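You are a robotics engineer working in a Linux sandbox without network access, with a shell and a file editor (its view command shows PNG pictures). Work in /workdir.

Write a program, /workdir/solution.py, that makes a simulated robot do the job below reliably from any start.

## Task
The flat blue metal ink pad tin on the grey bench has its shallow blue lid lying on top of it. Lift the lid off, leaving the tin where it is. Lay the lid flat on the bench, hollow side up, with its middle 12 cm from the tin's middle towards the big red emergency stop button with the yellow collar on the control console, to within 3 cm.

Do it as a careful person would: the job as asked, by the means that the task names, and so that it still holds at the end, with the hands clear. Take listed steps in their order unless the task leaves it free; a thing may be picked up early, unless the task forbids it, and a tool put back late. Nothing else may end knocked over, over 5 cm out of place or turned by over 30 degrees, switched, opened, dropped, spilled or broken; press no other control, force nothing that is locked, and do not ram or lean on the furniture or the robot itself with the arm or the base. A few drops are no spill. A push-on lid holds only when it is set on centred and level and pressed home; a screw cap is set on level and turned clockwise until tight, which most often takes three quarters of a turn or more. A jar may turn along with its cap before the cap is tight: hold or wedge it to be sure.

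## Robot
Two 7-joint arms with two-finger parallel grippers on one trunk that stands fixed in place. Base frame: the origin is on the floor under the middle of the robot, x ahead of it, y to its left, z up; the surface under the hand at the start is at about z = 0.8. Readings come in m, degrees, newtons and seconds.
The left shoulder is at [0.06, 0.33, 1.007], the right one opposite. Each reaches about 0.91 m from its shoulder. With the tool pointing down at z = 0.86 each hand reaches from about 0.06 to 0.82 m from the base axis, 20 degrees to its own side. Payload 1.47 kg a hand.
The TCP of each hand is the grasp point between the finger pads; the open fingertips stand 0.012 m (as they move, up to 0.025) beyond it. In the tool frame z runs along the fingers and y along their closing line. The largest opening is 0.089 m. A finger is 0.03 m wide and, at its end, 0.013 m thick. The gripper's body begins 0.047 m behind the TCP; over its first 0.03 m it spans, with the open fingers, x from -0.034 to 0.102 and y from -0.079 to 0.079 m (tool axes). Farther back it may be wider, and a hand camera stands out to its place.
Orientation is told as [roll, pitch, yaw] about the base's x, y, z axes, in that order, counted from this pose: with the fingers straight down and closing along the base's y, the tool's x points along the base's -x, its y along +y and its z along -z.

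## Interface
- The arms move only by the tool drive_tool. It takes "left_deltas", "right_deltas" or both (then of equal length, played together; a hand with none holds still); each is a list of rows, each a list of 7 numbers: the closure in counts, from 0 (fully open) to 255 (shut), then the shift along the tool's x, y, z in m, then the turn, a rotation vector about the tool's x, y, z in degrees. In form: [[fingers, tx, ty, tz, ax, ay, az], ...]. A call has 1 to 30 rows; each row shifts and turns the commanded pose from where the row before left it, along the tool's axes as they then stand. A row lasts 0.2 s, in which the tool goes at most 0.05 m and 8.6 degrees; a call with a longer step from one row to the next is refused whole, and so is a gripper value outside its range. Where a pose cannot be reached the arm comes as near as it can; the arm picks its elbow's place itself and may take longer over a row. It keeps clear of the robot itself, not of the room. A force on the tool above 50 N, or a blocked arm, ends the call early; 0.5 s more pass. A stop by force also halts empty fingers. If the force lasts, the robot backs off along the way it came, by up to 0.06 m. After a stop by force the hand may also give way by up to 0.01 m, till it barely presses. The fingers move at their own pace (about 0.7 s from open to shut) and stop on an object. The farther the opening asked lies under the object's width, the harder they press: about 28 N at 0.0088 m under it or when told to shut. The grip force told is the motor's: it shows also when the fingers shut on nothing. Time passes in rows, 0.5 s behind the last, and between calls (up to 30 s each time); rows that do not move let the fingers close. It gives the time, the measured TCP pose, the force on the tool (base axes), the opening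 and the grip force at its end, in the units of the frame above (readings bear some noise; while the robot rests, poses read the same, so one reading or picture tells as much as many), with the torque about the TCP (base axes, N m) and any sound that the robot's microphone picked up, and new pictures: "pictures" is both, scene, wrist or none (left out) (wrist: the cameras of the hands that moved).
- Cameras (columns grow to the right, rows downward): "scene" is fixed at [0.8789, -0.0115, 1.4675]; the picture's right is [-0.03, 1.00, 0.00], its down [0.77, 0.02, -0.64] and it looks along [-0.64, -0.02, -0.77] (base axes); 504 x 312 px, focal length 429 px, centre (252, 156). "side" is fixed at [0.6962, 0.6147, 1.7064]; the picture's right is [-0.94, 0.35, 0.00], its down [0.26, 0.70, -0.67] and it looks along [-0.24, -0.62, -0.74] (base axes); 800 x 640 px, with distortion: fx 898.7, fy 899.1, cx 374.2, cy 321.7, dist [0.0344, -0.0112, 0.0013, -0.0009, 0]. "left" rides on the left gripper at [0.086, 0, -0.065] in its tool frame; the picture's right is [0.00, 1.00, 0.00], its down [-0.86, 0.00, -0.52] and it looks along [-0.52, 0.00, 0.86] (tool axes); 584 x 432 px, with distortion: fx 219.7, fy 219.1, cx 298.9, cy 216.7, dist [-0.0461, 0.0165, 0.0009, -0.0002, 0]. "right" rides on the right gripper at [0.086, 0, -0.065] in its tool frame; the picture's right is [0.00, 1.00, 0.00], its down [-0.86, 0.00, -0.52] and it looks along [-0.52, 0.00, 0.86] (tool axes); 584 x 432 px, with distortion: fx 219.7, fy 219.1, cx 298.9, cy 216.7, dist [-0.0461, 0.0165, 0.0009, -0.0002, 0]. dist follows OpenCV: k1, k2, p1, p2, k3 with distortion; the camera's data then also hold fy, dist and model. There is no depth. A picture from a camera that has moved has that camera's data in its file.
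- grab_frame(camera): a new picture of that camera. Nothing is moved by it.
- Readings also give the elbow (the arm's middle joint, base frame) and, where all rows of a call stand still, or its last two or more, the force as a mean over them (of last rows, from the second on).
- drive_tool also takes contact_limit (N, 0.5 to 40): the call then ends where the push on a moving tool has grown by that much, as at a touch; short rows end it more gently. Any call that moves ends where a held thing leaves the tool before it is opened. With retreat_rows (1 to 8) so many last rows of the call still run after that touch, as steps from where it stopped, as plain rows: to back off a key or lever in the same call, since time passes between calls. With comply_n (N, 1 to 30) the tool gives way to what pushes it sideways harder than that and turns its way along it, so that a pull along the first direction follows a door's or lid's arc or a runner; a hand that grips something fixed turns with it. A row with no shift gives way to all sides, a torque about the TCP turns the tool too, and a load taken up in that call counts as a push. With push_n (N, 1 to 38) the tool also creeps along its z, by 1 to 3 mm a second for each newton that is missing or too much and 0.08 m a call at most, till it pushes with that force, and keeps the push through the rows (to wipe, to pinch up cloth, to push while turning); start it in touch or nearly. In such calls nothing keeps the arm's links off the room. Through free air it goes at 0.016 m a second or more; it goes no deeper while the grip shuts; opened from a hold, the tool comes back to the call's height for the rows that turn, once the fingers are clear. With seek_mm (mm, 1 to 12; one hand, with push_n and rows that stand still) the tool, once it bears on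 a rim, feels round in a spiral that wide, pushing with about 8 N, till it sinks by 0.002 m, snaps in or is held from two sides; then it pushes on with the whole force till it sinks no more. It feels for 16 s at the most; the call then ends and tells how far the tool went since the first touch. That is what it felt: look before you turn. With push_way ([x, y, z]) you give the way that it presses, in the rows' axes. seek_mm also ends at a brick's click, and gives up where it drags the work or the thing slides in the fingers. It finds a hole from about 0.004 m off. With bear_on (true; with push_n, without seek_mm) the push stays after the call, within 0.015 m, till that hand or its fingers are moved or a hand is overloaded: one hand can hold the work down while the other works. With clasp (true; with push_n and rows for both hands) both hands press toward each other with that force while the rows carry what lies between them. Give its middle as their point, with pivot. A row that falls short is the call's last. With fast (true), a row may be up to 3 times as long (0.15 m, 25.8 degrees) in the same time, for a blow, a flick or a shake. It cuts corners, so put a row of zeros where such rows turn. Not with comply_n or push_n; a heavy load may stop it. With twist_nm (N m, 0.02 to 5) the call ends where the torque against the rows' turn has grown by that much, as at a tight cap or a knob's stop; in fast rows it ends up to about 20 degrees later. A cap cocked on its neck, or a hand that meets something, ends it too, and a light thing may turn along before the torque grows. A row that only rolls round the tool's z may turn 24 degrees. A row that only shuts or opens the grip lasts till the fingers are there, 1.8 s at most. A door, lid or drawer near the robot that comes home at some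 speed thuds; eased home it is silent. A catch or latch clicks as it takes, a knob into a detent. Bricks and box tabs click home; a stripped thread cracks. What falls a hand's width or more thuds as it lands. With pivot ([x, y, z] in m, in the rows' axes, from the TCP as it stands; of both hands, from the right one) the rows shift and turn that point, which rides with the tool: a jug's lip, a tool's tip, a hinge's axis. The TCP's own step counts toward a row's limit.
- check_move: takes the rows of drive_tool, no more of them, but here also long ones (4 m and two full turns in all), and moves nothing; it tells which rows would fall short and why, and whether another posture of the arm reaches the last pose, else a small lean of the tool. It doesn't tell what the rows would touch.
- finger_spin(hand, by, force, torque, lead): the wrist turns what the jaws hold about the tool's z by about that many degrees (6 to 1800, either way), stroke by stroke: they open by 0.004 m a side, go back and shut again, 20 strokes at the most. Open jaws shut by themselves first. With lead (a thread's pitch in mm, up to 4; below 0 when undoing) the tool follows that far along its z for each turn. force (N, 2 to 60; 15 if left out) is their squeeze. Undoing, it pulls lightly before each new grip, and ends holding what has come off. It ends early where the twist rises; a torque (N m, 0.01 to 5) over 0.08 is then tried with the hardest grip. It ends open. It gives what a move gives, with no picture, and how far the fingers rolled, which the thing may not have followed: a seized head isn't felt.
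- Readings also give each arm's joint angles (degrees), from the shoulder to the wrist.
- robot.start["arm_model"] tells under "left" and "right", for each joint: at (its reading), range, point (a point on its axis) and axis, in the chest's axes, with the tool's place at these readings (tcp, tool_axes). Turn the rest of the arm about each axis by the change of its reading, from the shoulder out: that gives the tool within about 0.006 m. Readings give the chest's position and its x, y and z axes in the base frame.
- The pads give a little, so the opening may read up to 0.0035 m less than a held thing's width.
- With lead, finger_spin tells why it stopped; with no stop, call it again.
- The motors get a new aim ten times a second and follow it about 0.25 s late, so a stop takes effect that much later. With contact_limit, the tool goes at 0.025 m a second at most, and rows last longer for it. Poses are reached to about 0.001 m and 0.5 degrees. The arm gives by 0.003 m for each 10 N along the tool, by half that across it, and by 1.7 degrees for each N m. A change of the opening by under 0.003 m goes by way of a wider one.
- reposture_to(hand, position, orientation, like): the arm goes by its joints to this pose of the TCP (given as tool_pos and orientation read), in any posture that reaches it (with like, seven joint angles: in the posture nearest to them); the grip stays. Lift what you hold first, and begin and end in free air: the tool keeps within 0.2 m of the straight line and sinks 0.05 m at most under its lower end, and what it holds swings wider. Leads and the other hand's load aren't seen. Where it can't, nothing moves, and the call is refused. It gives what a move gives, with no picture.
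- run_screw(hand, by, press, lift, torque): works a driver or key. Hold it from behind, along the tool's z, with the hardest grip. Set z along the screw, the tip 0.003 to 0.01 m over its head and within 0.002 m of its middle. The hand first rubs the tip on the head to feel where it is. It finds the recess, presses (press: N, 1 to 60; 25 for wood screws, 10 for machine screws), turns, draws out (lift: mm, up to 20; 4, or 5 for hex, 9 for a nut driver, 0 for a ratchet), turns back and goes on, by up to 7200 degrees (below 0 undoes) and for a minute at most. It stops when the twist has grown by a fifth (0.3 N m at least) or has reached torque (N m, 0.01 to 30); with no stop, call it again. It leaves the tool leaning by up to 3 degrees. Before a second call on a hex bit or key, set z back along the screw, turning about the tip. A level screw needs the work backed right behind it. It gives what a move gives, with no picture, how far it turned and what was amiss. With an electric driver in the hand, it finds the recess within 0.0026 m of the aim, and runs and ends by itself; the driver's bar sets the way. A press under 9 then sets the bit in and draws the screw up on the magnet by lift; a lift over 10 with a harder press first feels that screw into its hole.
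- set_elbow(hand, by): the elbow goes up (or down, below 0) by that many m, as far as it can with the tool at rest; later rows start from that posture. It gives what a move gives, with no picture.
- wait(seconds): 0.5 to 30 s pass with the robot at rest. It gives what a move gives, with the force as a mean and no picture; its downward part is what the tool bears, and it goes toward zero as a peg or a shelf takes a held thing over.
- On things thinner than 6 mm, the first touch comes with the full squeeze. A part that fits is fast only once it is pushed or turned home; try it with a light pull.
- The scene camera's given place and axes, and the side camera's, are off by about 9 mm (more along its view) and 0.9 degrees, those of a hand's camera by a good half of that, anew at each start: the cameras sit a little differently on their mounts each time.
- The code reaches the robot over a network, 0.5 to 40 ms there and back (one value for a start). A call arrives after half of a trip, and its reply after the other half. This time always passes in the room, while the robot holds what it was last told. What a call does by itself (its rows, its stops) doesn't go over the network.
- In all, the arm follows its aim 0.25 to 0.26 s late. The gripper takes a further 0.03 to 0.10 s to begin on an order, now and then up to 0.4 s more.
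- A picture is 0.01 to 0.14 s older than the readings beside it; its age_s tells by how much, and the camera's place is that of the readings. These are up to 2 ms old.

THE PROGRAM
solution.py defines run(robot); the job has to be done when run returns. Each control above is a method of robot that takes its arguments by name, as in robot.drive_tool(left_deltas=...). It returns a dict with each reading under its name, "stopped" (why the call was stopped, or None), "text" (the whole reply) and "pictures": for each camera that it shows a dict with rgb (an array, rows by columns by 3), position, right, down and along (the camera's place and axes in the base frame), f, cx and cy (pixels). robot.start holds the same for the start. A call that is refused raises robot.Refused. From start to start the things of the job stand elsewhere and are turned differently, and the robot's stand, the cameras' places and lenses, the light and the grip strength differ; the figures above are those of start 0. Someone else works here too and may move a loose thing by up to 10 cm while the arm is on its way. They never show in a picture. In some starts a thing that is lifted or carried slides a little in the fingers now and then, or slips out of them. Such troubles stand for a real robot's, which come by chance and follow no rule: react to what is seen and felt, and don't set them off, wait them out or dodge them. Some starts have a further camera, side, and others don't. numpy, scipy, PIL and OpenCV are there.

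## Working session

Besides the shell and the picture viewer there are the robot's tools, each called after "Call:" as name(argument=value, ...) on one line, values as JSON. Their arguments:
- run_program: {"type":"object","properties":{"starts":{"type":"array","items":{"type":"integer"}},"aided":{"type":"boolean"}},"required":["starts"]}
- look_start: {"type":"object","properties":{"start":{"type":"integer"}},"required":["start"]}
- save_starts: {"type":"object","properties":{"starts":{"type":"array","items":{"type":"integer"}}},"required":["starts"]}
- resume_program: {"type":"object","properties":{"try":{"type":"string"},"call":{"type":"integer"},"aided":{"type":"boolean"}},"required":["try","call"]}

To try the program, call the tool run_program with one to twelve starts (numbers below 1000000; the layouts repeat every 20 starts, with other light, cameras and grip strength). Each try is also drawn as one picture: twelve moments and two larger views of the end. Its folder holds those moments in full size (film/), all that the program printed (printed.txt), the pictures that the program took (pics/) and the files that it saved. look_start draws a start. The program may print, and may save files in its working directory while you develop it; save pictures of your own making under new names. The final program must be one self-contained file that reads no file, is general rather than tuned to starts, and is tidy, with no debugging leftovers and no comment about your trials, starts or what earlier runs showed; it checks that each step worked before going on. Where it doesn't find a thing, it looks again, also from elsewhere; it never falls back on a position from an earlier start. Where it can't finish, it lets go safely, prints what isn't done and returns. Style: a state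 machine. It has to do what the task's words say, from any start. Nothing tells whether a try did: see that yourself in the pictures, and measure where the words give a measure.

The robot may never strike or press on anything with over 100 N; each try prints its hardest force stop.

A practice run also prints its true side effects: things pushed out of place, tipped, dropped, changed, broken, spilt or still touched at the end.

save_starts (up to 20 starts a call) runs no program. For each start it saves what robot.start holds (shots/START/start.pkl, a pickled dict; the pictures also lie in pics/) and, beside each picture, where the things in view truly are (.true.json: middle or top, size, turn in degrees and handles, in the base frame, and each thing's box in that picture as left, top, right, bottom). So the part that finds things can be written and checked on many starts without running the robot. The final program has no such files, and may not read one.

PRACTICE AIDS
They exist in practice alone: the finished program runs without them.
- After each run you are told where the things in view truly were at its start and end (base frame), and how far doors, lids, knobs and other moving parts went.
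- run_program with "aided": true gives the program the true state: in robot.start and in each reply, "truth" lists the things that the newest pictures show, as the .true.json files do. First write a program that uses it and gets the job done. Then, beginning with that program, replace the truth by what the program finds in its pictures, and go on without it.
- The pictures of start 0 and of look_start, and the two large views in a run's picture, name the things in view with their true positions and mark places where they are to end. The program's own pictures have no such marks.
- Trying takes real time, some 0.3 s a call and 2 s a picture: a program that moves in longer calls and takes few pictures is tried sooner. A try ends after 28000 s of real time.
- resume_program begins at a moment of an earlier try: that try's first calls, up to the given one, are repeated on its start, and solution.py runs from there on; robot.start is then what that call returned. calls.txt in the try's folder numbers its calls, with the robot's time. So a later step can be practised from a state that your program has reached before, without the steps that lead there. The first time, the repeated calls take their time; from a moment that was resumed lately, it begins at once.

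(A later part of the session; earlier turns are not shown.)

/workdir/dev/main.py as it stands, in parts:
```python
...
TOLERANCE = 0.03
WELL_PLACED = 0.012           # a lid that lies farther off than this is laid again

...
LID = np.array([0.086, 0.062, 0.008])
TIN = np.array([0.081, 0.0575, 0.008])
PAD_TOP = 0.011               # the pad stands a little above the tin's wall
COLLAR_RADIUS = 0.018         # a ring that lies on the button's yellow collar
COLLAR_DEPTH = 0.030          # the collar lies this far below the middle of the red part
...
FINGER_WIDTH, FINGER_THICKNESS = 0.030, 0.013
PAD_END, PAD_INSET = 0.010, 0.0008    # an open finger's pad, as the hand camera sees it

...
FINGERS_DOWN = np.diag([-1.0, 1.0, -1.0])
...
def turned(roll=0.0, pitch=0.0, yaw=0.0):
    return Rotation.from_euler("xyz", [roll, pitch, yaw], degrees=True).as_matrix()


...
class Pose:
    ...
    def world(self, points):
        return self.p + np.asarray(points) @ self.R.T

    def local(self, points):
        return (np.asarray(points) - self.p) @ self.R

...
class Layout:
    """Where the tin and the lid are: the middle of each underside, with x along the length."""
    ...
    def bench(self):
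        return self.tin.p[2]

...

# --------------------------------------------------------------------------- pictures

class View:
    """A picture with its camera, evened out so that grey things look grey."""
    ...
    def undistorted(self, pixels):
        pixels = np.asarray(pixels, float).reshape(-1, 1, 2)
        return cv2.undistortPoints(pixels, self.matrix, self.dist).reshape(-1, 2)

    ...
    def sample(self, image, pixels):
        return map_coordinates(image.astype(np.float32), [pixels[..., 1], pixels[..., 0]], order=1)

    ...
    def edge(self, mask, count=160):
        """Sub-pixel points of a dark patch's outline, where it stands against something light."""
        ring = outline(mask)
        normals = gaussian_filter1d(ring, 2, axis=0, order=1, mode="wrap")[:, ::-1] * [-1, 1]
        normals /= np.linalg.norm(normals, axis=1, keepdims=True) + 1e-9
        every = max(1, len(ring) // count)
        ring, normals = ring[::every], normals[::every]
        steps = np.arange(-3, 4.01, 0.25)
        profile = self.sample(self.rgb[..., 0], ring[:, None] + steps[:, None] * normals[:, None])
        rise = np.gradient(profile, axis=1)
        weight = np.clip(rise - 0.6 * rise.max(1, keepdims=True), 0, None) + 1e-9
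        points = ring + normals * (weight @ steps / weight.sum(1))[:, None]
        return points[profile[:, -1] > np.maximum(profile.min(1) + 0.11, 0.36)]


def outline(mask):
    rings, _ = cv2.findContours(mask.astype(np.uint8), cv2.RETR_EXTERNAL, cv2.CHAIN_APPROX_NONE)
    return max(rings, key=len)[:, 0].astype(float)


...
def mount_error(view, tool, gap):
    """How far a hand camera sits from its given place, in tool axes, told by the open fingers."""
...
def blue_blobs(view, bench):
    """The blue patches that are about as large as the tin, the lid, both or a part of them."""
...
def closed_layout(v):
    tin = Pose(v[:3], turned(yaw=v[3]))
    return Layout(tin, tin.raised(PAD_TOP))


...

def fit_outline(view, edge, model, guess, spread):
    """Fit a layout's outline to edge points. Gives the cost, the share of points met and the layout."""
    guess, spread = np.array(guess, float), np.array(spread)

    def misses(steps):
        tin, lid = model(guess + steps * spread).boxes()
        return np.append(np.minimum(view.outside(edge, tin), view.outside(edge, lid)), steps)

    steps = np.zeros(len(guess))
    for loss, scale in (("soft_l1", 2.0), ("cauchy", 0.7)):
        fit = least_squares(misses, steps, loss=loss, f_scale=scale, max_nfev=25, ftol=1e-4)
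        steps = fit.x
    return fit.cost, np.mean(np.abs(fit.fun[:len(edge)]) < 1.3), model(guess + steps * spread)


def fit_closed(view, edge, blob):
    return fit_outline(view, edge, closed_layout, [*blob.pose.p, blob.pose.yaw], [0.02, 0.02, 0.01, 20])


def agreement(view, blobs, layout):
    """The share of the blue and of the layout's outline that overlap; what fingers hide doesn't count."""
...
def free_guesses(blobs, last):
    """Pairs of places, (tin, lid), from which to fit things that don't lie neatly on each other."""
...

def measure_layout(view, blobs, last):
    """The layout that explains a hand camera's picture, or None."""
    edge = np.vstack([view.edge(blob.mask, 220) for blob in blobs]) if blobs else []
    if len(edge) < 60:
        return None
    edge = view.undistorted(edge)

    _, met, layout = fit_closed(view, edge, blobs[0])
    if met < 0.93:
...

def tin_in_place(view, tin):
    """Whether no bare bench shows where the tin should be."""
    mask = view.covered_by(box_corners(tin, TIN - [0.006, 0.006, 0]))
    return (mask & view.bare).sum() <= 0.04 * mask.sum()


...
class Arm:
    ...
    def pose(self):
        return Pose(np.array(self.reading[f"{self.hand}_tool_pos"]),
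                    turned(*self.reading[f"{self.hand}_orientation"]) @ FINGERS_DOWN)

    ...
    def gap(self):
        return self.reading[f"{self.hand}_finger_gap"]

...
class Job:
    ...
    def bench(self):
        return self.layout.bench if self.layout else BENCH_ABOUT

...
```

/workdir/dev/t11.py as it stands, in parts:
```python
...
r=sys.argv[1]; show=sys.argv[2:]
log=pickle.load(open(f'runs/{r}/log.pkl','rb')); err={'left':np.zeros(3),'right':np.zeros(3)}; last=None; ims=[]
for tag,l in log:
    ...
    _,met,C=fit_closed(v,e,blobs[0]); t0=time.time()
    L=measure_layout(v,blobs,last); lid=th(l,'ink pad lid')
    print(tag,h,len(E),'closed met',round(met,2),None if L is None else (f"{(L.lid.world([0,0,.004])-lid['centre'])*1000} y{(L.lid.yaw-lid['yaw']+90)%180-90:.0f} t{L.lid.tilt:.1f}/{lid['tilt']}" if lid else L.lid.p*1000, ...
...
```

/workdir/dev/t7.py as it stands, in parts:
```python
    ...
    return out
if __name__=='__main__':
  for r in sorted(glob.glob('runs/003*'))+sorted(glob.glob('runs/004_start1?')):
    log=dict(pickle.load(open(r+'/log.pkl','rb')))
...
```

View /tmp/a.png

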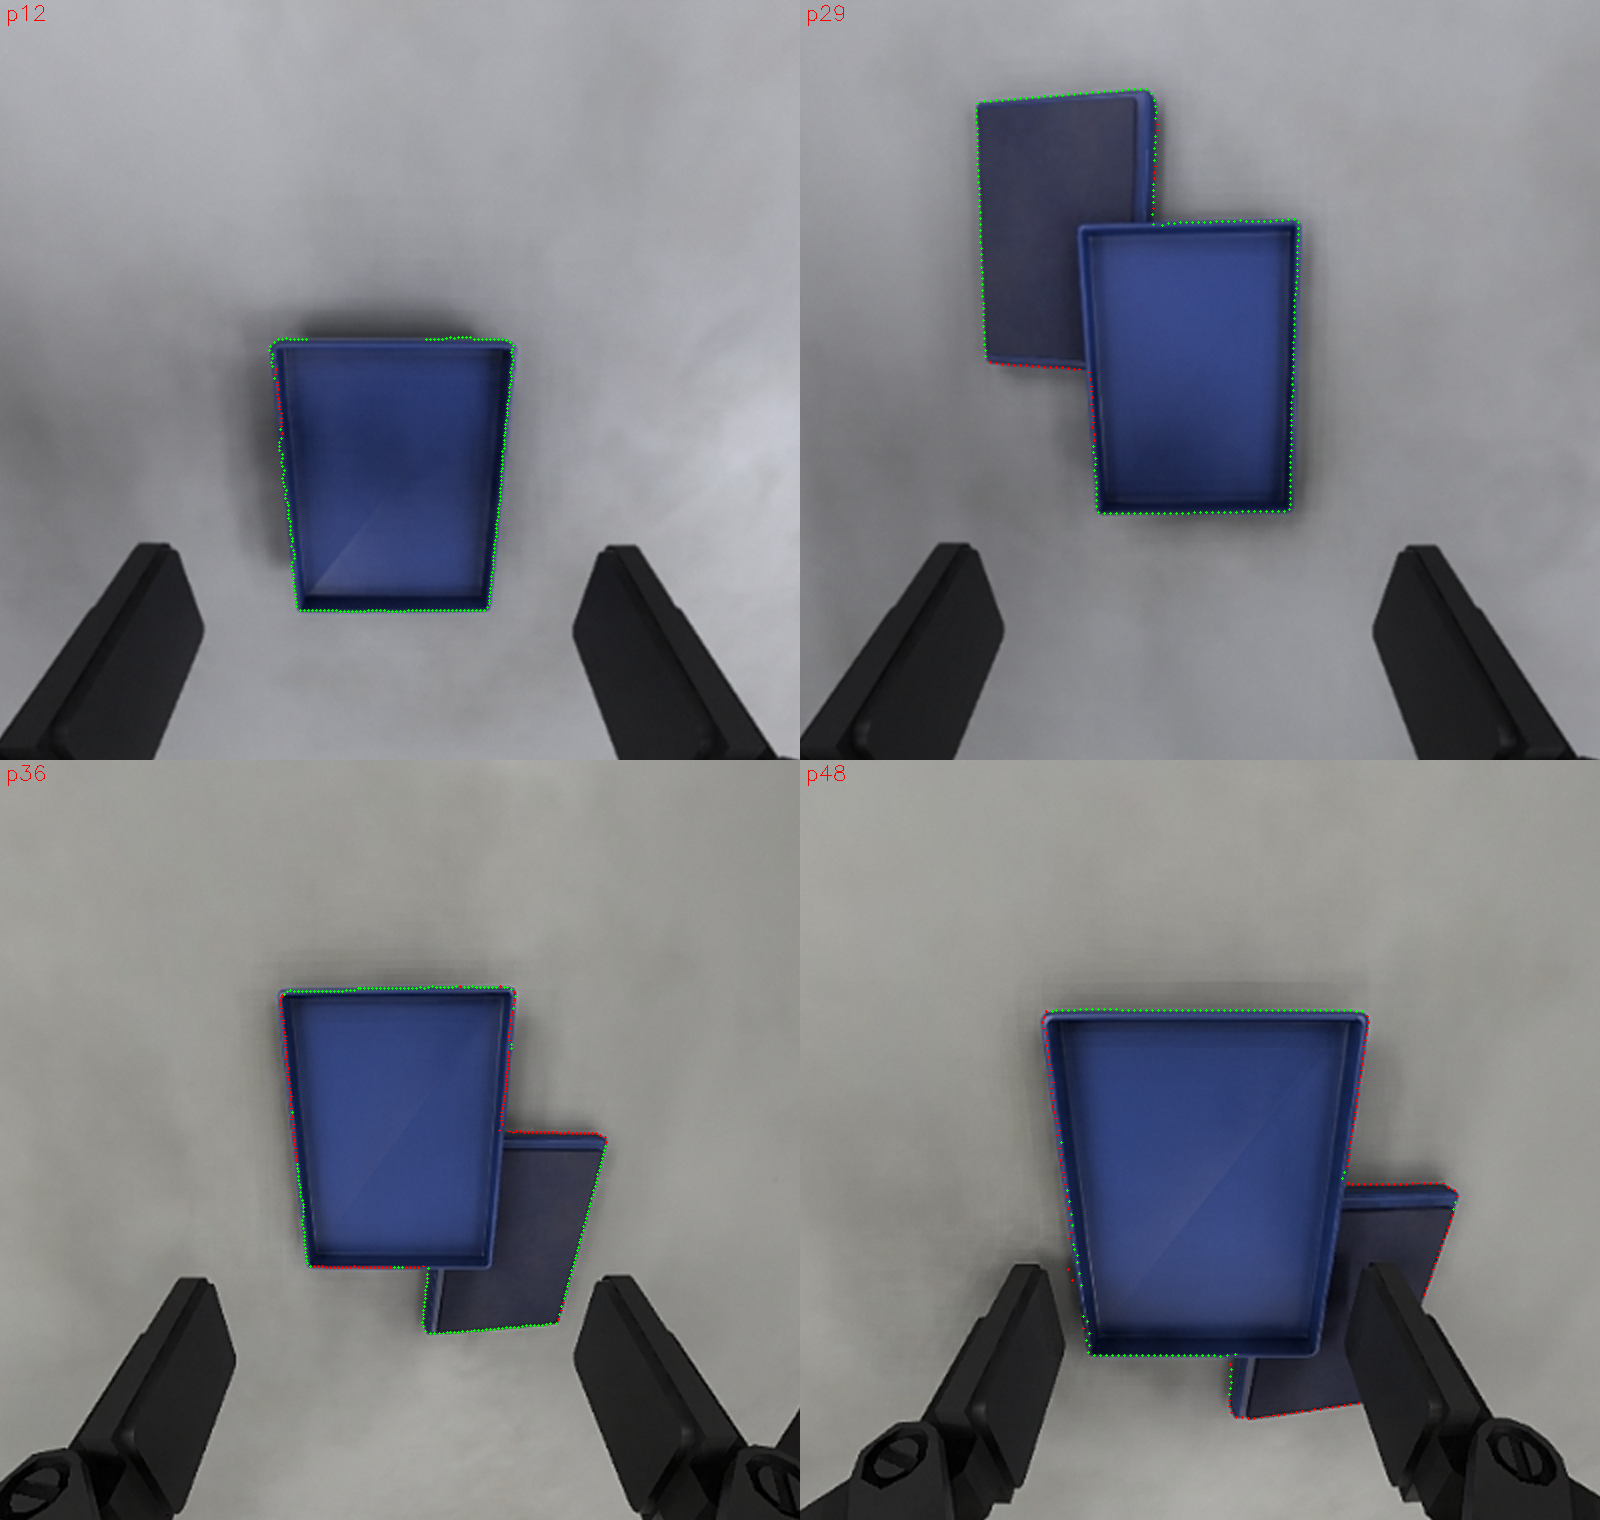

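```bash
cd /workdir && python - <<'E'
s=open('dev/main.py').read()
old=s[s.index("        profile = self.sample(self.rgb[..., 0], ring"):s.index("def outline(mask):")]
new='''        across = ring[:, None] + steps[:, None] * normals[:, None]
        red, blue = self.sample(self.rgb[..., 0], across), self.sample(self.rgb[..., 2], across)
        rise = np.gradient(red - RED_IN_BLUE * blue, axis=1)
        weight = np.clip(rise - 0.6 * rise.max(1, keepdims=True), 0, None) + 1e-9
        points = ring + normals * (weight @ steps / weight.sum(1))[:, None]
        return points[red[:, -1] > np.maximum(red.min(1) + 0.11, 0.36)]


'''
s=s.replace(old,new)
s=s.replace("COLLAR_RADIUS =","RED_IN_BLUE = 0.6              # the paint's colour: red less this much blue is even in light and shade\nCOLLAR_RADIUS =",1)

s=s.replace('''def fit_outline(view, edge, model, guess, spread):''','''def resting_layout(v, on_tin):
    tin, R = Pose(v[:3], turned(yaw=v[3])), turned(v[7], v[8], v[6])
    height = PAD_TOP if on_tin else np.abs(R[2, :2]) @ LID[:2] / 2
    return Layout(tin, Pose(np.array([v[4], v[5], v[2] + height]), R))


def fit_outline(view, edge, model, guess, spread):''')
s=s.replace('''    return fit.cost, np.mean(np.abs(fit.fun[:len(edge)]) < 1.3), model(guess + steps * spread)
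''','''    layout = model(guess + steps * spread)
    close = max(1.3, 0.001 * view.f / np.linalg.norm(layout.lid.p - view.camera.p))
    return fit.cost, np.mean(np.abs(fit.fun[:len(edge)]) < close), layout
''')
old=s[s.index("def measure_layout("):s.index("def tin_in_place(")]
new='''def fit_free(view, edge, blobs, last):
    """The best fit with the lid anywhere; where fits are as good, the tin has stayed in its place."""
    fits = []
    for tin, lid in free_guesses(blobs, last):
        guess = [*tin.p[:2], last.bench, tin.yaw, *lid.p[:2], last.bench + PAD_TOP / 2, lid.yaw, 0, 0]
        cost, met, layout = fit_outline(view, edge, free_layout, guess,
                                        [0.003, 0.003, 0, 3, 0.02, 0.02, 0.005, 20, 8, 8])
        moved = np.linalg.norm(layout.tin.p - last.tin.p) > 0.01
        fits.append((cost + 5 * moved, layout))
        if met > 0.95 and not moved:
            break
    return min(fits, key=lambda fit: fit[0])[1]


def fit_resting(view, edge, rough):
    """Refine a fit so that the lid lies level on the tin, level on the bench or with one edge on the bench."""
    tin, lid = rough.tin, rough.lid
    leans = lid.tilt > 4
    on_tin = not leans and np.all(np.abs(tin.local(lid.p)[:2]) < TIN[:2] / 2)
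    roll, pitch, yaw = Rotation.from_matrix(lid.R).as_euler("xyz", degrees=True) * [leans, leans, 1]
    return fit_outline(view, edge, lambda v: resting_layout(v, on_tin),
                       [*tin.p, tin.yaw, *lid.p[:2], yaw, roll, pitch],
                       [0.003, 0.003, 0.002, 3, 0.01, 0.01, 5, 4 * leans, 4 * leans])


def measure_layout(view, blobs, last):
    """The layout that explains a hand camera's picture, or None."""
    edge = np.vstack([view.edge(blob.mask, 220) for blob in blobs]) if blobs else []
    if len(edge) < 60:
        return None
    edge = view.undistorted(edge)

    _, met, layout = fit_closed(view, edge, blobs[0])
    if met < 0.93:
        _, met, layout = fit_resting(view, edge, fit_free(view, edge, blobs, last))
    if met < 0.85 or agreement(view, blobs, layout) < 0.85:
        return None
    if layout.lid.R[:, 0] @ last.lid.R[:, 0] < 0:
        layout.lid.R = layout.lid.R @ turned(yaw=180)
    return layout


'''
s=s.replace(old,new)
open('dev/main.py','w').write(s)
E
cat > dev/t12.py <<'E'
import sys; sys.path.insert(0,'dev')
from main import *
import main,pickle,glob,json,time,collections
from multiprocessing import Pool
np.set_printoptions(suppress=True,precision=1,linewidth=200)
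def tp(l,h): return Pose(np.array(l[h+'_tool_pos']),turned(*l[h+'_orientation'])@FINGERS_DOWN)
def th(l,n):
    t=[t for t in l.get('truth',[]) if t['name']==n]; return t[0] if t else None
def one(r):
    out=[]
    log=pickle.load(open(f'{r}/log.pkl','rb')); err={'left':None,'right':None}; last=None
    for tag,l in log:
        h=[k for k in l['pictures'] if k!='scene']
        if not h or h[0] not in err: continue
        h=h[0]; v=View(l['pictures'][h]); T=tp(l,h)
        if T.p[2]>1.09 or tag in('up','touch','carry'): continue
        if l[h+'_finger_gap']>0.085 and tag!='down':
            e=mount_error(v,T,l[h+'_finger_gap'])
            if e is not None: err[h]=e
        elif l[h+'_finger_gap']<0.07: continue
        if err[h] is None or tag=='lift': continue
        v.camera.p+=T.R@err[h]
        lid,tin=th(l,'ink pad lid'),th(l,'ink pad')
        if not lid: continue
        if last is None: last=closed_layout(np.array([*lid['centre'][:2],0.8,90.]))
        blobs=[b for b in blue_blobs(v,last.bench) if np.linalg.norm(b.pose.p-last.middle)<0.2]
        t0=time.time(); L=measure_layout(v,blobs,last); t0=time.time()-t0
        kind=('far' if T.p[2]>0.93 else 'near' if T.p[2]>0.84 else 'down',('lean' if lid['tilt']>2 else 'closed' if tin and np.linalg.norm(np.subtract(lid['centre'],tin['centre'])[:2])<0.003 else 'apart'))
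        if L is None: out.append((r,tag,kind,None)); continue
        last=L
        e=T.R.T@(L.lid.world([0,0,.004])-lid['centre'])*1000
        out.append((r,tag,kind,np.r_[e*[1,1,-1],(L.lid.yaw-lid['yaw']+90)%180-90,L.lid.tilt-lid['tilt'],(T.R.T@(L.tin.p-[*tin['centre'][:2],0.8])*1000)[:2] if tin else [0,0],t0]))
    return out
if __name__=='__main__':
  runs=[r for r in sorted(glob.glob('runs/*')) if r>'runs/003' and r!='runs/004_start12' and glob.glob(r+'/log.pkl')]
  if len(sys.argv)>2: runs=[r for r in runs if r>=f'runs/{sys.argv[2]}']
  for k in eval(sys.argv[1]):
    main.RED_IN_BLUE=k
    with Pool(4) as p: R=sum(p.map(one,runs),[])
    print('k',k,'none:',[(r[5:],t,kind) for r,t,kind,e in R if e is None])
    for kind in sorted({x[2] for x in R}):
        E=np.array([e for r,t,kk,e in R if kk==kind and e is not None])
        if len(E): print('  ',kind,len(E),E.mean(0),E.std(0),abs(E).max(0))
E
nproc; OMP_NUM_THREADS=1 python dev/t12.py "[0,0.4,0.6,0.8]"
```

```text
2
k 0 none: []
   ('down', 'closed') 24 [ 0.2 -0.   0.7 -0.1  0.   0.2 -0.   0.1] [0.3 0.2 0.4 0.3 0.  0.4 0.3 0. ] [0.7 0.6 1.5 0.8 0.  1.  0.6 0.2]
   ('down', 'lean') 1 [ 1.   0.   0.6  0.4 -2.2  0.9 -0.2  0.1] [0. 0. 0. 0. 0. 0. 0. 0.] [1.  0.  0.6 0.4 2.2 0.9 0.2 0.1]
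   ('far', 'apart') 23 [ 1.4 -0.4 -0.6 -0.   0.   0.7 -0.2  0.6] [0.7 0.9 0.9 0.3 0.  0.8 0.8 0.3] [2.7 1.6 2.6 0.8 0.  2.7 2.  1.4]
   ('far', 'closed') 21 [ 0.5 -0.2 -1.7 -0.1  0.   0.5 -0.1  0.1] [0.7 0.7 0.7 0.3 0.  0.7 0.6 0. ] [2.3 1.4 3.  0.8 0.  2.3 1.2 0.2]
   ('far', 'lean') 3 [ 0.4 -0.2 -0.6 -0.2 -0.3  1.   0.   0.5] [0.2 0.8 0.3 0.5 0.6 0.8 0.7 0.5] [0.6 1.2 1.  0.7 0.9 2.1 0.9 1.2]
   ('near', 'apart') 22 [ 1.  -0.4 -0.1  0.   0.  -0.4  0.1  0.6] [0.6 0.8 1.3 0.3 0.  0.8 1.  0.7] [2.3 2.2 3.8 0.6 0.  1.9 1.9 3.1]
   ('near', 'closed') 24 [ 0.4 -0.1  0.3 -0.1  0.   0.4 -0.1  0.1] [0.5 0.3 0.6 0.3 0.  0.5 0.3 0. ] [1.1 0.8 1.9 0.9 0.  1.1 0.8 0.2]
   ('near', 'lean') 3 [ 0.5 -0.2 -0.4  0.1 -3.2  0.7  0.2  0.2] [0.4 0.4 0.2 0.3 0.8 0.1 0.  0.1] [0.9 0.6 0.7 0.4 4.2 0.8 0.2 0.3]
k 0.4 none: []
   ('down', 'closed') 24 [ 0.3 -0.   0.8 -0.1  0.   0.3 -0.   0.1] [0.4 0.3 0.4 0.3 0.  0.4 0.3 0.1] [0.8 0.7 1.6 0.8 0.  1.  0.7 0.4]
   ('down', 'lean') 1 [ 1.  -0.4  1.2  0.5 -0.9  0.9 -0.2  0.2] [0. 0. 0. 0. 0. 0. 0. 0.] [1.  0.4 1.2 0.5 0.9 0.9 0.2 0.2]
   ('far', 'apart') 23 [ 1.4 -0.4 -0.3 -0.   0.   0.8 -0.2  0.7] [0.6 0.8 0.9 0.3 0.  0.8 0.8 0.5] [2.6 1.5 2.3 0.8 0.  2.7 1.9 2. ]
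   ('far', 'closed') 21 [ 0.6 -0.2 -1.2 -0.1  0.   0.6 -0.2  0.1] [0.8 0.7 0.6 0.3 0.  0.8 0.7 0. ] [2.3 1.3 2.4 0.9 0.  2.3 1.3 0.1]
   ('far', 'lean') 3 [ 0.2 -0.5  0.   0.2 -0.3  0.6  0.   0.5] [0.3 1.  0.6 0.6 1.  0.3 0.6 0.2] [0.5 1.9 0.9 0.7 1.7 0.9 0.9 0.7]
   ('near', 'apart') 22 [ 0.9 -0.4  0.3  0.   0.  -0.2  0.1  0.5] [0.6 0.7 1.3 0.3 0.  0.8 0.9 0.7] [2.3 2.1 4.  0.5 0.  1.8 1.7 3.8]
   ('near', 'closed') 24 [ 0.5 -0.1  0.6 -0.1  0.   0.5 -0.1  0.1] [0.5 0.3 0.6 0.3 0.  0.5 0.3 0. ] [1.2 0.8 2.3 0.8 0.  1.2 0.8 0.1]
   ('near', 'lean') 3 [ 0.9 -0.2  0.8  0.1 -0.7  0.7  0.1  0.2] [0.4 0.1 0.4 0.4 0.4 0.1 0.1 0. ] [1.2 0.3 1.4 0.5 1.1 0.8 0.2 0.2]
k 0.6 none: []
   ('down', 'closed') 24 [ 0.3  0.   0.9 -0.1  0.   0.3  0.   0.1] [0.4 0.3 0.4 0.3 0.  0.4 0.3 0. ] [0.9 0.7 1.7 0.9 0.  0.9 0.7 0.1]
   ('down', 'lean') 1 [ 1.  -0.4  1.3  0.5 -0.7  0.9 -0.2  0.2] [0. 0. 0. 0. 0. 0. 0. 0.] [1.  0.4 1.3 0.5 0.7 0.9 0.2 0.2]
   ('far', 'apart') 23 [ 1.4 -0.4  0.1 -0.   0.   0.8 -0.3  0.6] [0.6 0.8 0.9 0.3 0.  0.8 0.7 0.3] [2.6 1.5 2.1 0.8 0.  2.7 1.8 1.6]
   ('far', 'closed') 21 [ 0.6 -0.2 -0.8 -0.1  0.   0.6 -0.2  0.1] [0.7 0.6 0.6 0.3 0.  0.7 0.6 0. ] [2.3 1.2 2.  0.8 0.  2.3 1.2 0.1]
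   ('far', 'lean') 3 [ 0.2 -0.4  0.2  0.1 -0.   0.4  0.   0.4] [0.5 0.9 0.3 0.6 1.1 0.3 0.6 0.1] [0.5 1.6 0.4 0.6 1.6 0.8 0.8 0.5]
   ('near', 'apart') 22 [ 0.9 -0.5  0.5  0.   0.  -0.2  0.1  0.5] [0.6 0.7 1.3 0.3 0.  0.8 0.9 0.6] [2.3 2.  4.1 0.5 0.  1.8 1.7 3.1]
   ('near', 'closed') 24 [ 0.6 -0.2  0.8 -0.1  0.   0.6 -0.2  0.1] [0.5 0.3 0.6 0.3 0.  0.5 0.3 0. ] [1.3 0.8 2.5 0.8 0.  1.3 0.8 0.1]
   ('near', 'lean') 3 [ 1.  -0.3  1.2  0.1  0.5  0.7  0.1  0.2] [0.3 0.2 0.5 0.4 0.5 0.1 0.1 0. ] [1.3 0.5 1.9 0.4 1.  0.8 0.2 0.2]
k 0.8 none: []
   ('down', 'closed') 24 [ 0.3  0.   1.  -0.1  0.   0.3  0.   0.1] [0.4 0.3 0.4 0.3 0.  0.4 0.3 0. ] [0.9 0.7 1.7 0.9 0.  0.9 0.7 0.1]
   ('down', 'lean') 1 [ 1.1 -0.5  1.4  0.5 -0.1  0.1  0.2  0.1] [0. 0. 0. 0. 0. 0. 0. 0.] [1.1 0.5 1.4 0.5 0.1 0.1 0.2 0.1]
   ('far', 'apart') 23 [ 1.5 -0.4  0.6 -0.1  0.   0.8 -0.3  0.6] [0.6 0.8 0.9 0.3 0.  0.8 0.7 0.3] [2.7 1.5 2.2 0.8 0.  2.7 1.8 1.2]
   ('far', 'closed') 21 [ 0.7 -0.3 -0.1 -0.1  0.   0.7 -0.3  0.1] [0.7 0.6 0.6 0.4 0.  0.7 0.6 0. ] [2.4 1.3 1.3 0.9 0.  2.4 1.3 0.1]
   ('far', 'lean') 3 [ 0.2 -0.5  0.6  0.2  0.2  0.3  0.   0.2] [0.6 0.7 0.2 0.5 1.3 0.3 0.6 0.1] [0.7 1.4 0.8 0.6 1.6 0.6 0.8 0.4]
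   ('near', 'apart') 22 [ 0.8 -0.5  0.8  0.   0.  -0.2  0.2  0.7] [0.6 0.7 1.2 0.3 0.  0.8 1.  0.9] [2.2 2.1 4.2 0.4 0.  1.9 1.8 3.7]
   ('near', 'closed') 24 [ 0.6 -0.2  1.  -0.1  0.   0.6 -0.2  0.1] [0.6 0.3 0.6 0.3 0.  0.6 0.3 0. ] [1.4 0.8 2.8 0.9 0.  1.4 0.8 0.1]
   ('near', 'lean') 3 [ 1.  -0.3  1.5  0.1  1.1  0.5  0.2  0.1] [0.3 0.3 0.5 0.4 0.6 0.2 0.2 0. ] [1.3 0.6 2.2 0.5 1.8 0.8 0.3 0.2]
```

```bash
cd /workdir && sed -i 's/^RED_IN_BLUE = 0.6              #/RED_IN_BLUE = 0.5             #/; s/^PAD_END, PAD_INSET = 0.010, 0.0008    #/PAD_END, PAD_INSET = 0.0107, 0.0008   #/; s/^WELL_PLACED = 0.012 /WELL_PLACED = 0.005 /' dev/main.py && OMP_NUM_THREADS=1 python dev/t12.py "[0.5]" && cat dev/main.py dev/wrap.py > solution.py
cat > dev/sum.py <<'E'
import sys,glob,re,json,numpy as np
# one line a run: states, plan, time, stops
for r in sorted(glob.glob(f'runs/{sys.argv[1]}_*'),key=lambda r:int(r.split('start')[1])):
    try: N=open(r+'/notes.txt').read().split('\n')
    except FileNotFoundError: print(r,'no notes'); continue
    ab={'FIND_TIN':'FT','FIND_BUTTON':'FB','SURVEY':'S','APPROACH':'A','GRIP':'G','LIFT':'L','CARRY':'C','SET_DOWN':'D','LET_GO':'O','GIVE_UP':'XX'}
    out=[]
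    for l in N:
        if l in ab: out.append(ab[l])
        elif l.startswith('!'): out.append(l)
        elif 'left the tool' in l: out.append('(slip)')
        elif 'grab' in l: out[-1]+='.'
        elif 'reach' in l and 'check' not in l: out.append('(reach)')
        elif 'stopped' in l and out[-1][0]!='D': out.append('(stop)')
        elif 'plan (' in l and out[-1][0]=='G': out.append(re.search(r"plan \((.*?)\)",l).group(1).replace("'",'').replace(' ',''))
    g=[l for l in N if 'ink pad lid' in l and 'ink pad:' in l]
    s=''
    if g:
        f=lambda l,n:np.array(eval(re.search(n+r':(\[.*?\])',l).group(1)))
        lid,tin,tin0=f(g[-1],'ink pad lid'),f(g[-1],'ink pad'),f(g[0],'ink pad')
        s=f'mark {np.linalg.norm((lid-tin0)[:2]-[.067,-.1])*1000:.0f} d {np.linalg.norm((lid-tin)[:2])*1000:.0f} z {lid[2]} tin moved {np.linalg.norm(tin-tin0)*1000:.0f}'
    print(r[5:],' '.join(out),'|',s)
E
```

```text
k 0.5 none: []
   ('down', 'closed') 24 [ 0.3  0.   0.2 -0.1  0.   0.3  0.   0.1] [0.4 0.3 0.4 0.3 0.  0.4 0.3 0. ] [0.9 0.7 1.  0.9 0.  0.9 0.7 0.1]
   ('down', 'lean') 1 [ 1.  -0.4  0.6  0.5 -0.7  0.9 -0.2  0.1] [0. 0. 0. 0. 0. 0. 0. 0.] [1.  0.4 0.6 0.5 0.7 0.9 0.2 0.1]
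   ('far', 'apart') 23 [ 1.4 -0.4 -0.8 -0.   0.   0.8 -0.2  0.7] [0.6 0.8 0.9 0.3 0.  0.8 0.7 0.5] [2.6 1.5 2.9 0.8 0.  2.7 1.9 1.9]
   ('far', 'closed') 21 [ 0.6 -0.2 -1.7 -0.1  0.   0.6 -0.2  0.1] [0.7 0.7 0.6 0.3 0.  0.7 0.7 0. ] [2.3 1.2 2.9 0.8 0.  2.3 1.2 0.1]
   ('far', 'lean') 3 [ 0.2 -0.4 -0.6  0.1 -0.1  0.5  0.   0.2] [0.4 0.9 0.4 0.6 1.1 0.3 0.6 0. ] [0.5 1.7 1.1 0.7 1.6 0.8 0.8 0.2]
   ('near', 'apart') 22 [ 0.9 -0.5 -0.3  0.   0.  -0.2  0.1  0.5] [0.6 0.7 1.3 0.3 0.  0.8 0.9 0.6] [2.3 2.1 3.4 0.5 0.  1.8 1.7 3.4]
   ('near', 'closed') 24 [ 0.6 -0.1  0.  -0.1  0.   0.6 -0.1  0.1] [0.5 0.3 0.6 0.3 0.  0.5 0.3 0. ] [1.3 0.8 1.7 0.8 0.  1.3 0.8 0.1]
   ('near', 'lean') 3 [ 0.9 -0.3  0.3  0.1 -0.1  0.7  0.1  0.3] [0.3 0.1 0.5 0.4 0.4 0.1 0.1 0.1] [1.3 0.4 1.  0.4 0.5 0.8 0.2 0.4]
```

Call:
run_program(starts=[1,2,3,4,6,7,8,10,15,17], aided=true)

```text
start 1: the program ran to its end; ended at 31 s after 27 calls; force stops 0; side effects: none; picture: runs/006_start1/film.png
truly, at the start (base frame, m): ink pad lid middle [0.59, 0.07, 0.815], turned -90.0 degrees; grey bench top top [0.75, -0.32, 0.8], turned -90.0 degrees; ink pad middle [0.59, 0.07, 0.805], turned -90.0 degrees
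truly, at the end (base frame, m): ink pad lid middle [0.669, -0.02, 0.804], turned -91.0 degrees; grey bench top top [0.75, -0.32, 0.8], turned -90.0 degrees; ink pad middle [0.59, 0.07, 0.805], turned -90.0 degrees; main switch middle [0.968, -0.18, 0.865], turned to 90.0 degrees (shut 0.0, open 90.0); fan switch middle [0.968, -0.245, 0.865], turned to 0.0 degrees (shut 0.0, open 120.0)
truly, parts that move: main switch turns from 0 (shut) to 90 (open) degrees: 90 at the start, 90 to 90 on the way, 90 at the end; fan switch turns from 0 (shut) to 120 (open) degrees: 0 at the start, 0 to 0 on the way, 0 at the end
Done: the lid lies hollow side up, 1 mm from its place.

start 2: the program ran to its end; ended at 33 s after 27 calls; force stops 0; side effects: none; picture: runs/006_start2/film.png
truly, at the start (base frame, m): ink pad lid middle [0.466, 0.02, 0.815], turned -90.0 degrees; grey bench top top [0.7, -0.37, 0.8], turned -90.0 degrees; work carrier middle [0.679, -0.52, 0.837], turned -90.0 degrees; ink pad middle [0.466, 0.02, 0.805], turned -90.0 degrees; dusting brush middle [0.81, -0.492, 0.808], turned -90.0 degrees; fan switch middle [0.918, -0.295, 0.865], turned to 0.0 degrees (shut 0.0, open 120.0); belt switch middle [0.918, -0.363, 0.865], turned to 0.0 degrees (shut -50.0, open 50.0); main switch middle [0.918, -0.23, 0.865], turned to 90.0 degrees (shut 0.0, open 90.0); table direction switch middle [0.918, -0.43, 0.865], turned to 0.0 degrees (shut 0.0, open 90.0)
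truly, at the end (base frame, m): ink pad lid middle [0.55, -0.066, 0.804], turned -91.0 degrees; grey bench top top [0.7, -0.37, 0.8], turned -90.0 degrees; ink pad middle [0.466, 0.02, 0.805], turned -90.0 degrees
truly, parts that move: fan switch turns from 0 (shut) to 120 (open) degrees: 0 at the start, 0 to 0 on the way, 0 at the end; belt switch turns from -50 (shut) to 50 (open) degrees: 0 at the start, 0 to 0 on the way, 0 at the end; main switch turns from 0 (shut) to 90 (open) degrees: 90 at the start, 90 to 90 on the way, 90 at the end; table direction switch turns from 0 (shut) to 90 (open) degrees: 0 at the start, 0 to 0 on the way, 0 at the end; tester contact arm turns from 0 (shut) to 150 (open) degrees: 150 at the start, 150 to 150 on the way, 150 at the end
Done: the lid lies hollow side up, 1 mm from its place.

start 3: the program ran to its end; ended at 29 s after 28 calls; force stops 0; side effects: none; picture: runs/006_start3/film.png
truly, at the start (base frame, m): ink pad lid middle [0.615, 0.07, 0.815], turned -90.0 degrees; grey bench top top [0.75, -0.32, 0.8], turned -90.0 degrees; ink pad middle [0.615, 0.07, 0.805], turned -90.0 degrees
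truly, at the end (base frame, m): ink pad lid middle [0.689, -0.025, 0.804], turned -90.0 degrees; grey bench top top [0.75, -0.32, 0.8], turned -90.0 degrees; ink pad middle [0.615, 0.07, 0.805], turned -90.0 degrees; main switch middle [0.968, -0.18, 0.865], turned to 90.0 degrees (shut 0.0, open 90.0); fan switch middle [0.968, -0.245, 0.865], turned to 0.0 degrees (shut 0.0, open 120.0)
truly, parts that move: main switch turns from 0 (shut) to 90 (open) degrees: 90 at the start, 90 to 90 on the way, 90 at the end; table direction switch turns from 0 (shut) to 90 (open) degrees: 0 at the start, 0 to 0 on the way, 0 at the end; fan switch turns from 0 (shut) to 120 (open) degrees: 0 at the start, 0 to 0 on the way, 0 at the end
Done: the lid lies hollow side up, 2 mm from its place.

start 4: the program ran to its end; ended at 31 s after 29 calls; force stops 0; side effects: none; picture: runs/006_start4/film.png
truly, at the start (base frame, m): ink pad lid middle [0.645, 0.156, 0.815], turned -90.0 degrees; grey bench top top [0.7, -0.27, 0.8], turned -90.0 degrees; ink pad middle [0.645, 0.156, 0.805], turned -90.0 degrees; work carrier middle [0.679, -0.42, 0.837], turned -90.0 degrees
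truly, at the end (base frame, m): ink pad lid middle [0.709, 0.054, 0.804], turned -90.0 degrees; grey bench top top [0.7, -0.27, 0.8], turned -90.0 degrees; ink pad middle [0.645, 0.156, 0.805], turned -90.0 degrees; work carrier middle [0.679, -0.42, 0.837], turned -90.0 degrees; fan switch middle [0.918, -0.195, 0.865], turned to 0.0 degrees (shut 0.0, open 120.0)
truly, parts that move: tester contact arm turns from 0 (shut) to 150 (open) degrees: 150 at the start, 150 to 150 on the way, 150 at the end; main switch turns from 0 (shut) to 90 (open) degrees: 90 at the start, 90 to 90 on the way, 90 at the end; fan switch turns from 0 (shut) to 120 (open) degrees: 0 at the start, 0 to 0 on the way, 0 at the end; belt switch turns from -50 (shut) to 50 (open) degrees: 0 at the start, 0 to 0 on the way, 0 at the end; table direction switch turns from 0 (shut) to 90 (open) degrees: 0 at the start, 0 to 0 on the way, 0 at the end
Done: the lid lies hollow side up, 1 mm from its place.

start 6: the program ran to its end; ended at 33 s after 28 calls; force stops 0; side effects: none; picture: runs/006_start6/film.png
truly, at the start (base frame, m): ink pad lid middle [0.631, 0.07, 0.815], turned -90.0 degrees; grey bench top top [0.75, -0.32, 0.8], turned -90.0 degrees; ink pad middle [0.631, 0.07, 0.805], turned -90.0 degrees
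truly, at the end (base frame, m): ink pad lid middle [0.705, -0.024, 0.804], turned -89.0 degrees; grey bench top top [0.75, -0.32, 0.8], turned -90.0 degrees; ink pad middle [0.631, 0.07, 0.805], turned -90.0 degrees; main switch middle [0.968, -0.18, 0.865], turned to 90.0 degrees (shut 0.0, open 90.0); fan switch middle [0.968, -0.245, 0.865], turned to 0.0 degrees (shut 0.0, open 120.0)
truly, parts that move: main switch turns from 0 (shut) to 90 (open) degrees: 90 at the start, 90 to 90 on the way, 90 at the end; table direction switch turns from 0 (shut) to 90 (open) degrees: 0 at the start, 0 to 0 on the way, 0 at the end; fan switch turns from 0 (shut) to 120 (open) degrees: 0 at the start, 0 to 0 on the way, 0 at the end
Done: the lid lies hollow side up, 0 mm from its place.

start 7: the program ran to its end; ended at 29 s after 28 calls; force stops 0; side effects: none; picture: runs/006_start7/film.png
truly, at the start (base frame, m): ink pad lid middle [0.502, 0.12, 0.815], turned -90.0 degrees; grey bench top top [0.75, -0.27, 0.8], turned -90.0 degrees; ink pad middle [0.502, 0.12, 0.805], turned -90.0 degrees; work carrier middle [0.729, -0.42, 0.837], turned -90.0 degrees
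truly, at the end (base frame, m): ink pad lid middle [0.588, 0.035, 0.804], turned -90.0 degrees; grey bench top top [0.75, -0.27, 0.8], turned -90.0 degrees; ink pad middle [0.502, 0.12, 0.805], turned -90.0 degrees; work carrier middle [0.729, -0.42, 0.837], turned -90.0 degrees
truly, parts that move: main switch turns from 0 (shut) to 90 (open) degrees: 90 at the start, 90 to 90 on the way, 90 at the end; fan switch turns from 0 (shut) to 120 (open) degrees: 0 at the start, 0 to 0 on the way, 0 at the end
Done: the lid lies hollow side up, 2 mm from its place.

start 8: the program ran to its end; ended at 32 s after 28 calls; force stops 0; side effects: none; picture: runs/006_start8/film.png
truly, at the start (base frame, m): ink pad lid middle [0.559, 0.07, 0.815], turned -90.0 degrees; grey bench top top [0.65, -0.32, 0.8], turned -90.0 degrees; ink pad middle [0.559, 0.07, 0.805], turned -90.0 degrees; work carrier middle [0.629, -0.47, 0.837], turned -90.0 degrees
truly, at the end (base frame, m): ink pad lid middle [0.63, -0.027, 0.804], turned -90.0 degrees; grey bench top top [0.65, -0.32, 0.8], turned -90.0 degrees; ink pad middle [0.559, 0.07, 0.805], turned -90.0 degrees; main switch middle [0.868, -0.18, 0.865], turned to 90.0 degrees (shut 0.0, open 90.0); fan switch middle [0.868, -0.245, 0.865], turned to 0.0 degrees (shut 0.0, open 120.0); belt switch middle [0.868, -0.313, 0.865], turned to 0.0 degrees (shut -50.0, open 50.0)
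truly, parts that move: tester contact arm turns from 0 (shut) to 150 (open) degrees: 150 at the start, 150 to 150 on the way, 150 at the end; main switch turns from 0 (shut) to 90 (open) degrees: 90 at the start, 90 to 90 on the way, 90 at the end; fan switch turns from 0 (shut) to 120 (open) degrees: 0 at the start, 0 to 0 on the way, 0 at the end; belt switch turns from -50 (shut) to 50 (open) degrees: 0 at the start, 0 to 0 on the way, 0 at the end; table direction switch turns from 0 (shut) to 90 (open) degrees: 0 at the start, 0 to 0 on the way, 0 at the end
Done: the lid lies hollow side up, 1 mm from its place.

start 10: the program ran to its end; ended at 35 s after 31 calls; force stops 0; side effects: none; picture: runs/006_start10/film.png
truly, at the start (base frame, m): ink pad lid middle [0.648, 0.12, 0.815], turned -90.0 degrees; grey bench top top [0.75, -0.27, 0.8], turned -90.0 degrees; ink pad middle [0.648, 0.12, 0.805], turned -90.0 degrees; work carrier middle [0.729, -0.42, 0.837], turned -90.0 degrees
truly, at the end (base frame, m): ink pad lid middle [0.722, 0.024, 0.804], turned -65.0 degrees; grey bench top top [0.75, -0.27, 0.8], turned -90.0 degrees; ink pad middle [0.648, 0.12, 0.805], turned -90.0 degrees; main switch middle [0.968, -0.13, 0.865], turned to 90.0 degrees (shut 0.0, open 90.0); fan switch middle [0.968, -0.195, 0.865], turned to 0.0 degrees (shut 0.0, open 120.0); work carrier middle [0.729, -0.42, 0.837], turned -90.0 degrees
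truly, parts that move: main switch turns from 0 (shut) to 90 (open) degrees: 90 at the start, 90 to 90 on the way, 90 at the end; fan switch turns from 0 (shut) to 120 (open) degrees: 0 at the start, 0 to 0 on the way, 0 at the end; belt switch turns from -50 (shut) to 50 (open) degrees: 0 at the start, 0 to 0 on the way, 0 at the end; table direction switch turns from 0 (shut) to 90 (open) degrees: 0 at the start, 0 to 0 on the way, 0 at the end
Done: the lid lies hollow side up, 2 mm from its place.

start 15: the program ran to its end; ended at 30 s after 29 calls; force stops 0; side effects: none; picture: runs/006_start15/film.png
truly, at the start (base frame, m): ink pad lid middle [0.478, 0.12, 0.815], turned -90.0 degrees; grey bench top top [0.7, -0.27, 0.8], turned -90.0 degrees; ink pad middle [0.478, 0.12, 0.805], turned -90.0 degrees; work carrier middle [0.679, -0.42, 0.837], turned -90.0 degrees
truly, at the end (base frame, m): ink pad lid middle [0.561, 0.035, 0.804], turned -90.0 degrees; grey bench top top [0.7, -0.27, 0.8], turned -90.0 degrees; ink pad middle [0.478, 0.12, 0.805], turned -90.0 degrees; work carrier middle [0.679, -0.42, 0.837], turned -90.0 degrees
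truly, parts that move: tester contact arm turns from 0 (shut) to 150 (open) degrees: 150 at the start, 150 to 150 on the way, 150 at the end; main switch turns from 0 (shut) to 90 (open) degrees: 90 at the start, 90 to 90 on the way, 90 at the end; fan switch turns from 0 (shut) to 120 (open) degrees: 0 at the start, 0 to 0 on the way, 0 at the end
Done: the lid lies hollow side up, 1 mm from its place.

start 17: the program ran to its end; ended at 31 s after 28 calls; force stops 0; side effects: none; picture: runs/006_start17/film.png
truly, at the start (base frame, m): ink pad lid middle [0.645, 0.083, 0.815], turned -90.0 degrees; grey bench top top [0.7, -0.37, 0.8], turned -90.0 degrees; ink pad middle [0.645, 0.083, 0.805], turned -90.0 degrees
truly, at the end (base frame, m): ink pad lid middle [0.706, -0.021, 0.804], turned -90.0 degrees; grey bench top top [0.7, -0.37, 0.8], turned -90.0 degrees; ink pad middle [0.645, 0.083, 0.805], turned -90.0 degrees; main switch middle [0.918, -0.23, 0.865], turned to 90.0 degrees (shut 0.0, open 90.0); fan switch middle [0.918, -0.295, 0.865], turned to 0.0 degrees (shut 0.0, open 120.0)
truly, parts that move: tester contact arm turns from 0 (shut) to 150 (open) degrees: 150 at the start, 150 to 150 on the way, 150 at the end; main switch turns from 0 (shut) to 90 (open) degrees: 90 at the start, 90 to 90 on the way, 90 at the end; fan switch turns from 0 (shut) to 120 (open) degrees: 0 at the start, 0 to 0 on the way, 0 at the end; belt switch turns from -50 (shut) to 50 (open) degrees: 0 at the start, 0 to 0 on the way, 0 at the end
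Done: the lid lies hollow side up, 1 mm from its place.
```

```bash
cd /workdir && python dev/sum.py 006; cat runs/006_start7/printed.txt; python - <<'E'
import cv2,numpy as np
ims=[cv2.imread(f'runs/006_start{i}/film.png')[600:,:640] for i in (2,7,15,10)]
cv2.imwrite('/tmp/a.png',np.vstack([np.hstack(ims[:2]),np.hstack(ims[2:])]))
E
```

```text
006_start1 FT FB.. S. A. G. right,180,0,0,0 L. C D O S. | mark 16 d 120 z 0.804 tin moved 0
006_start2 FT FB.. S. A. G. right,180,0,0,0 L. C D O S. | mark 22 d 120 z 0.804 tin moved 0
006_start3 FT FB.. S. A. G. right,180,10,0,0 L. C D O S. | mark 9 d 120 z 0.804 tin moved 0
006_start4 FT FB.. S. A. G. left,0,10,0,0 L. C D O S. | mark 4 d 120 z 0.804 tin moved 0
006_start6 FT FB.. S. A. G. right,180,10,0,0 L. C D O S. | mark 9 d 120 z 0.804 tin moved 0
006_start7 FT FB.. S. A. G. left,0,0,0,0 L. C D O S. | mark 24 d 121 z 0.804 tin moved 0
006_start8 FT FB.. S. A. G. right,180,0,0,0 L. C D O S. | mark 5 d 120 z 0.804 tin moved 0
006_start10 FT FB.. S. A. G. left,0,10,0,25 L. C D O S. | mark 8 d 121 z 0.804 tin moved 0
006_start15 FT FB.. S. A. G. left,0,0,0,0 L. C D O S. | mark 22 d 119 z 0.804 tin moved 0
006_start17 FT FB.. S. A. G. right,180,10,0,0 L. C D O S. | mark 7 d 121 z 0.804 tin moved 0
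Done: the lid lies hollow side up, 2 mm from its place.
```

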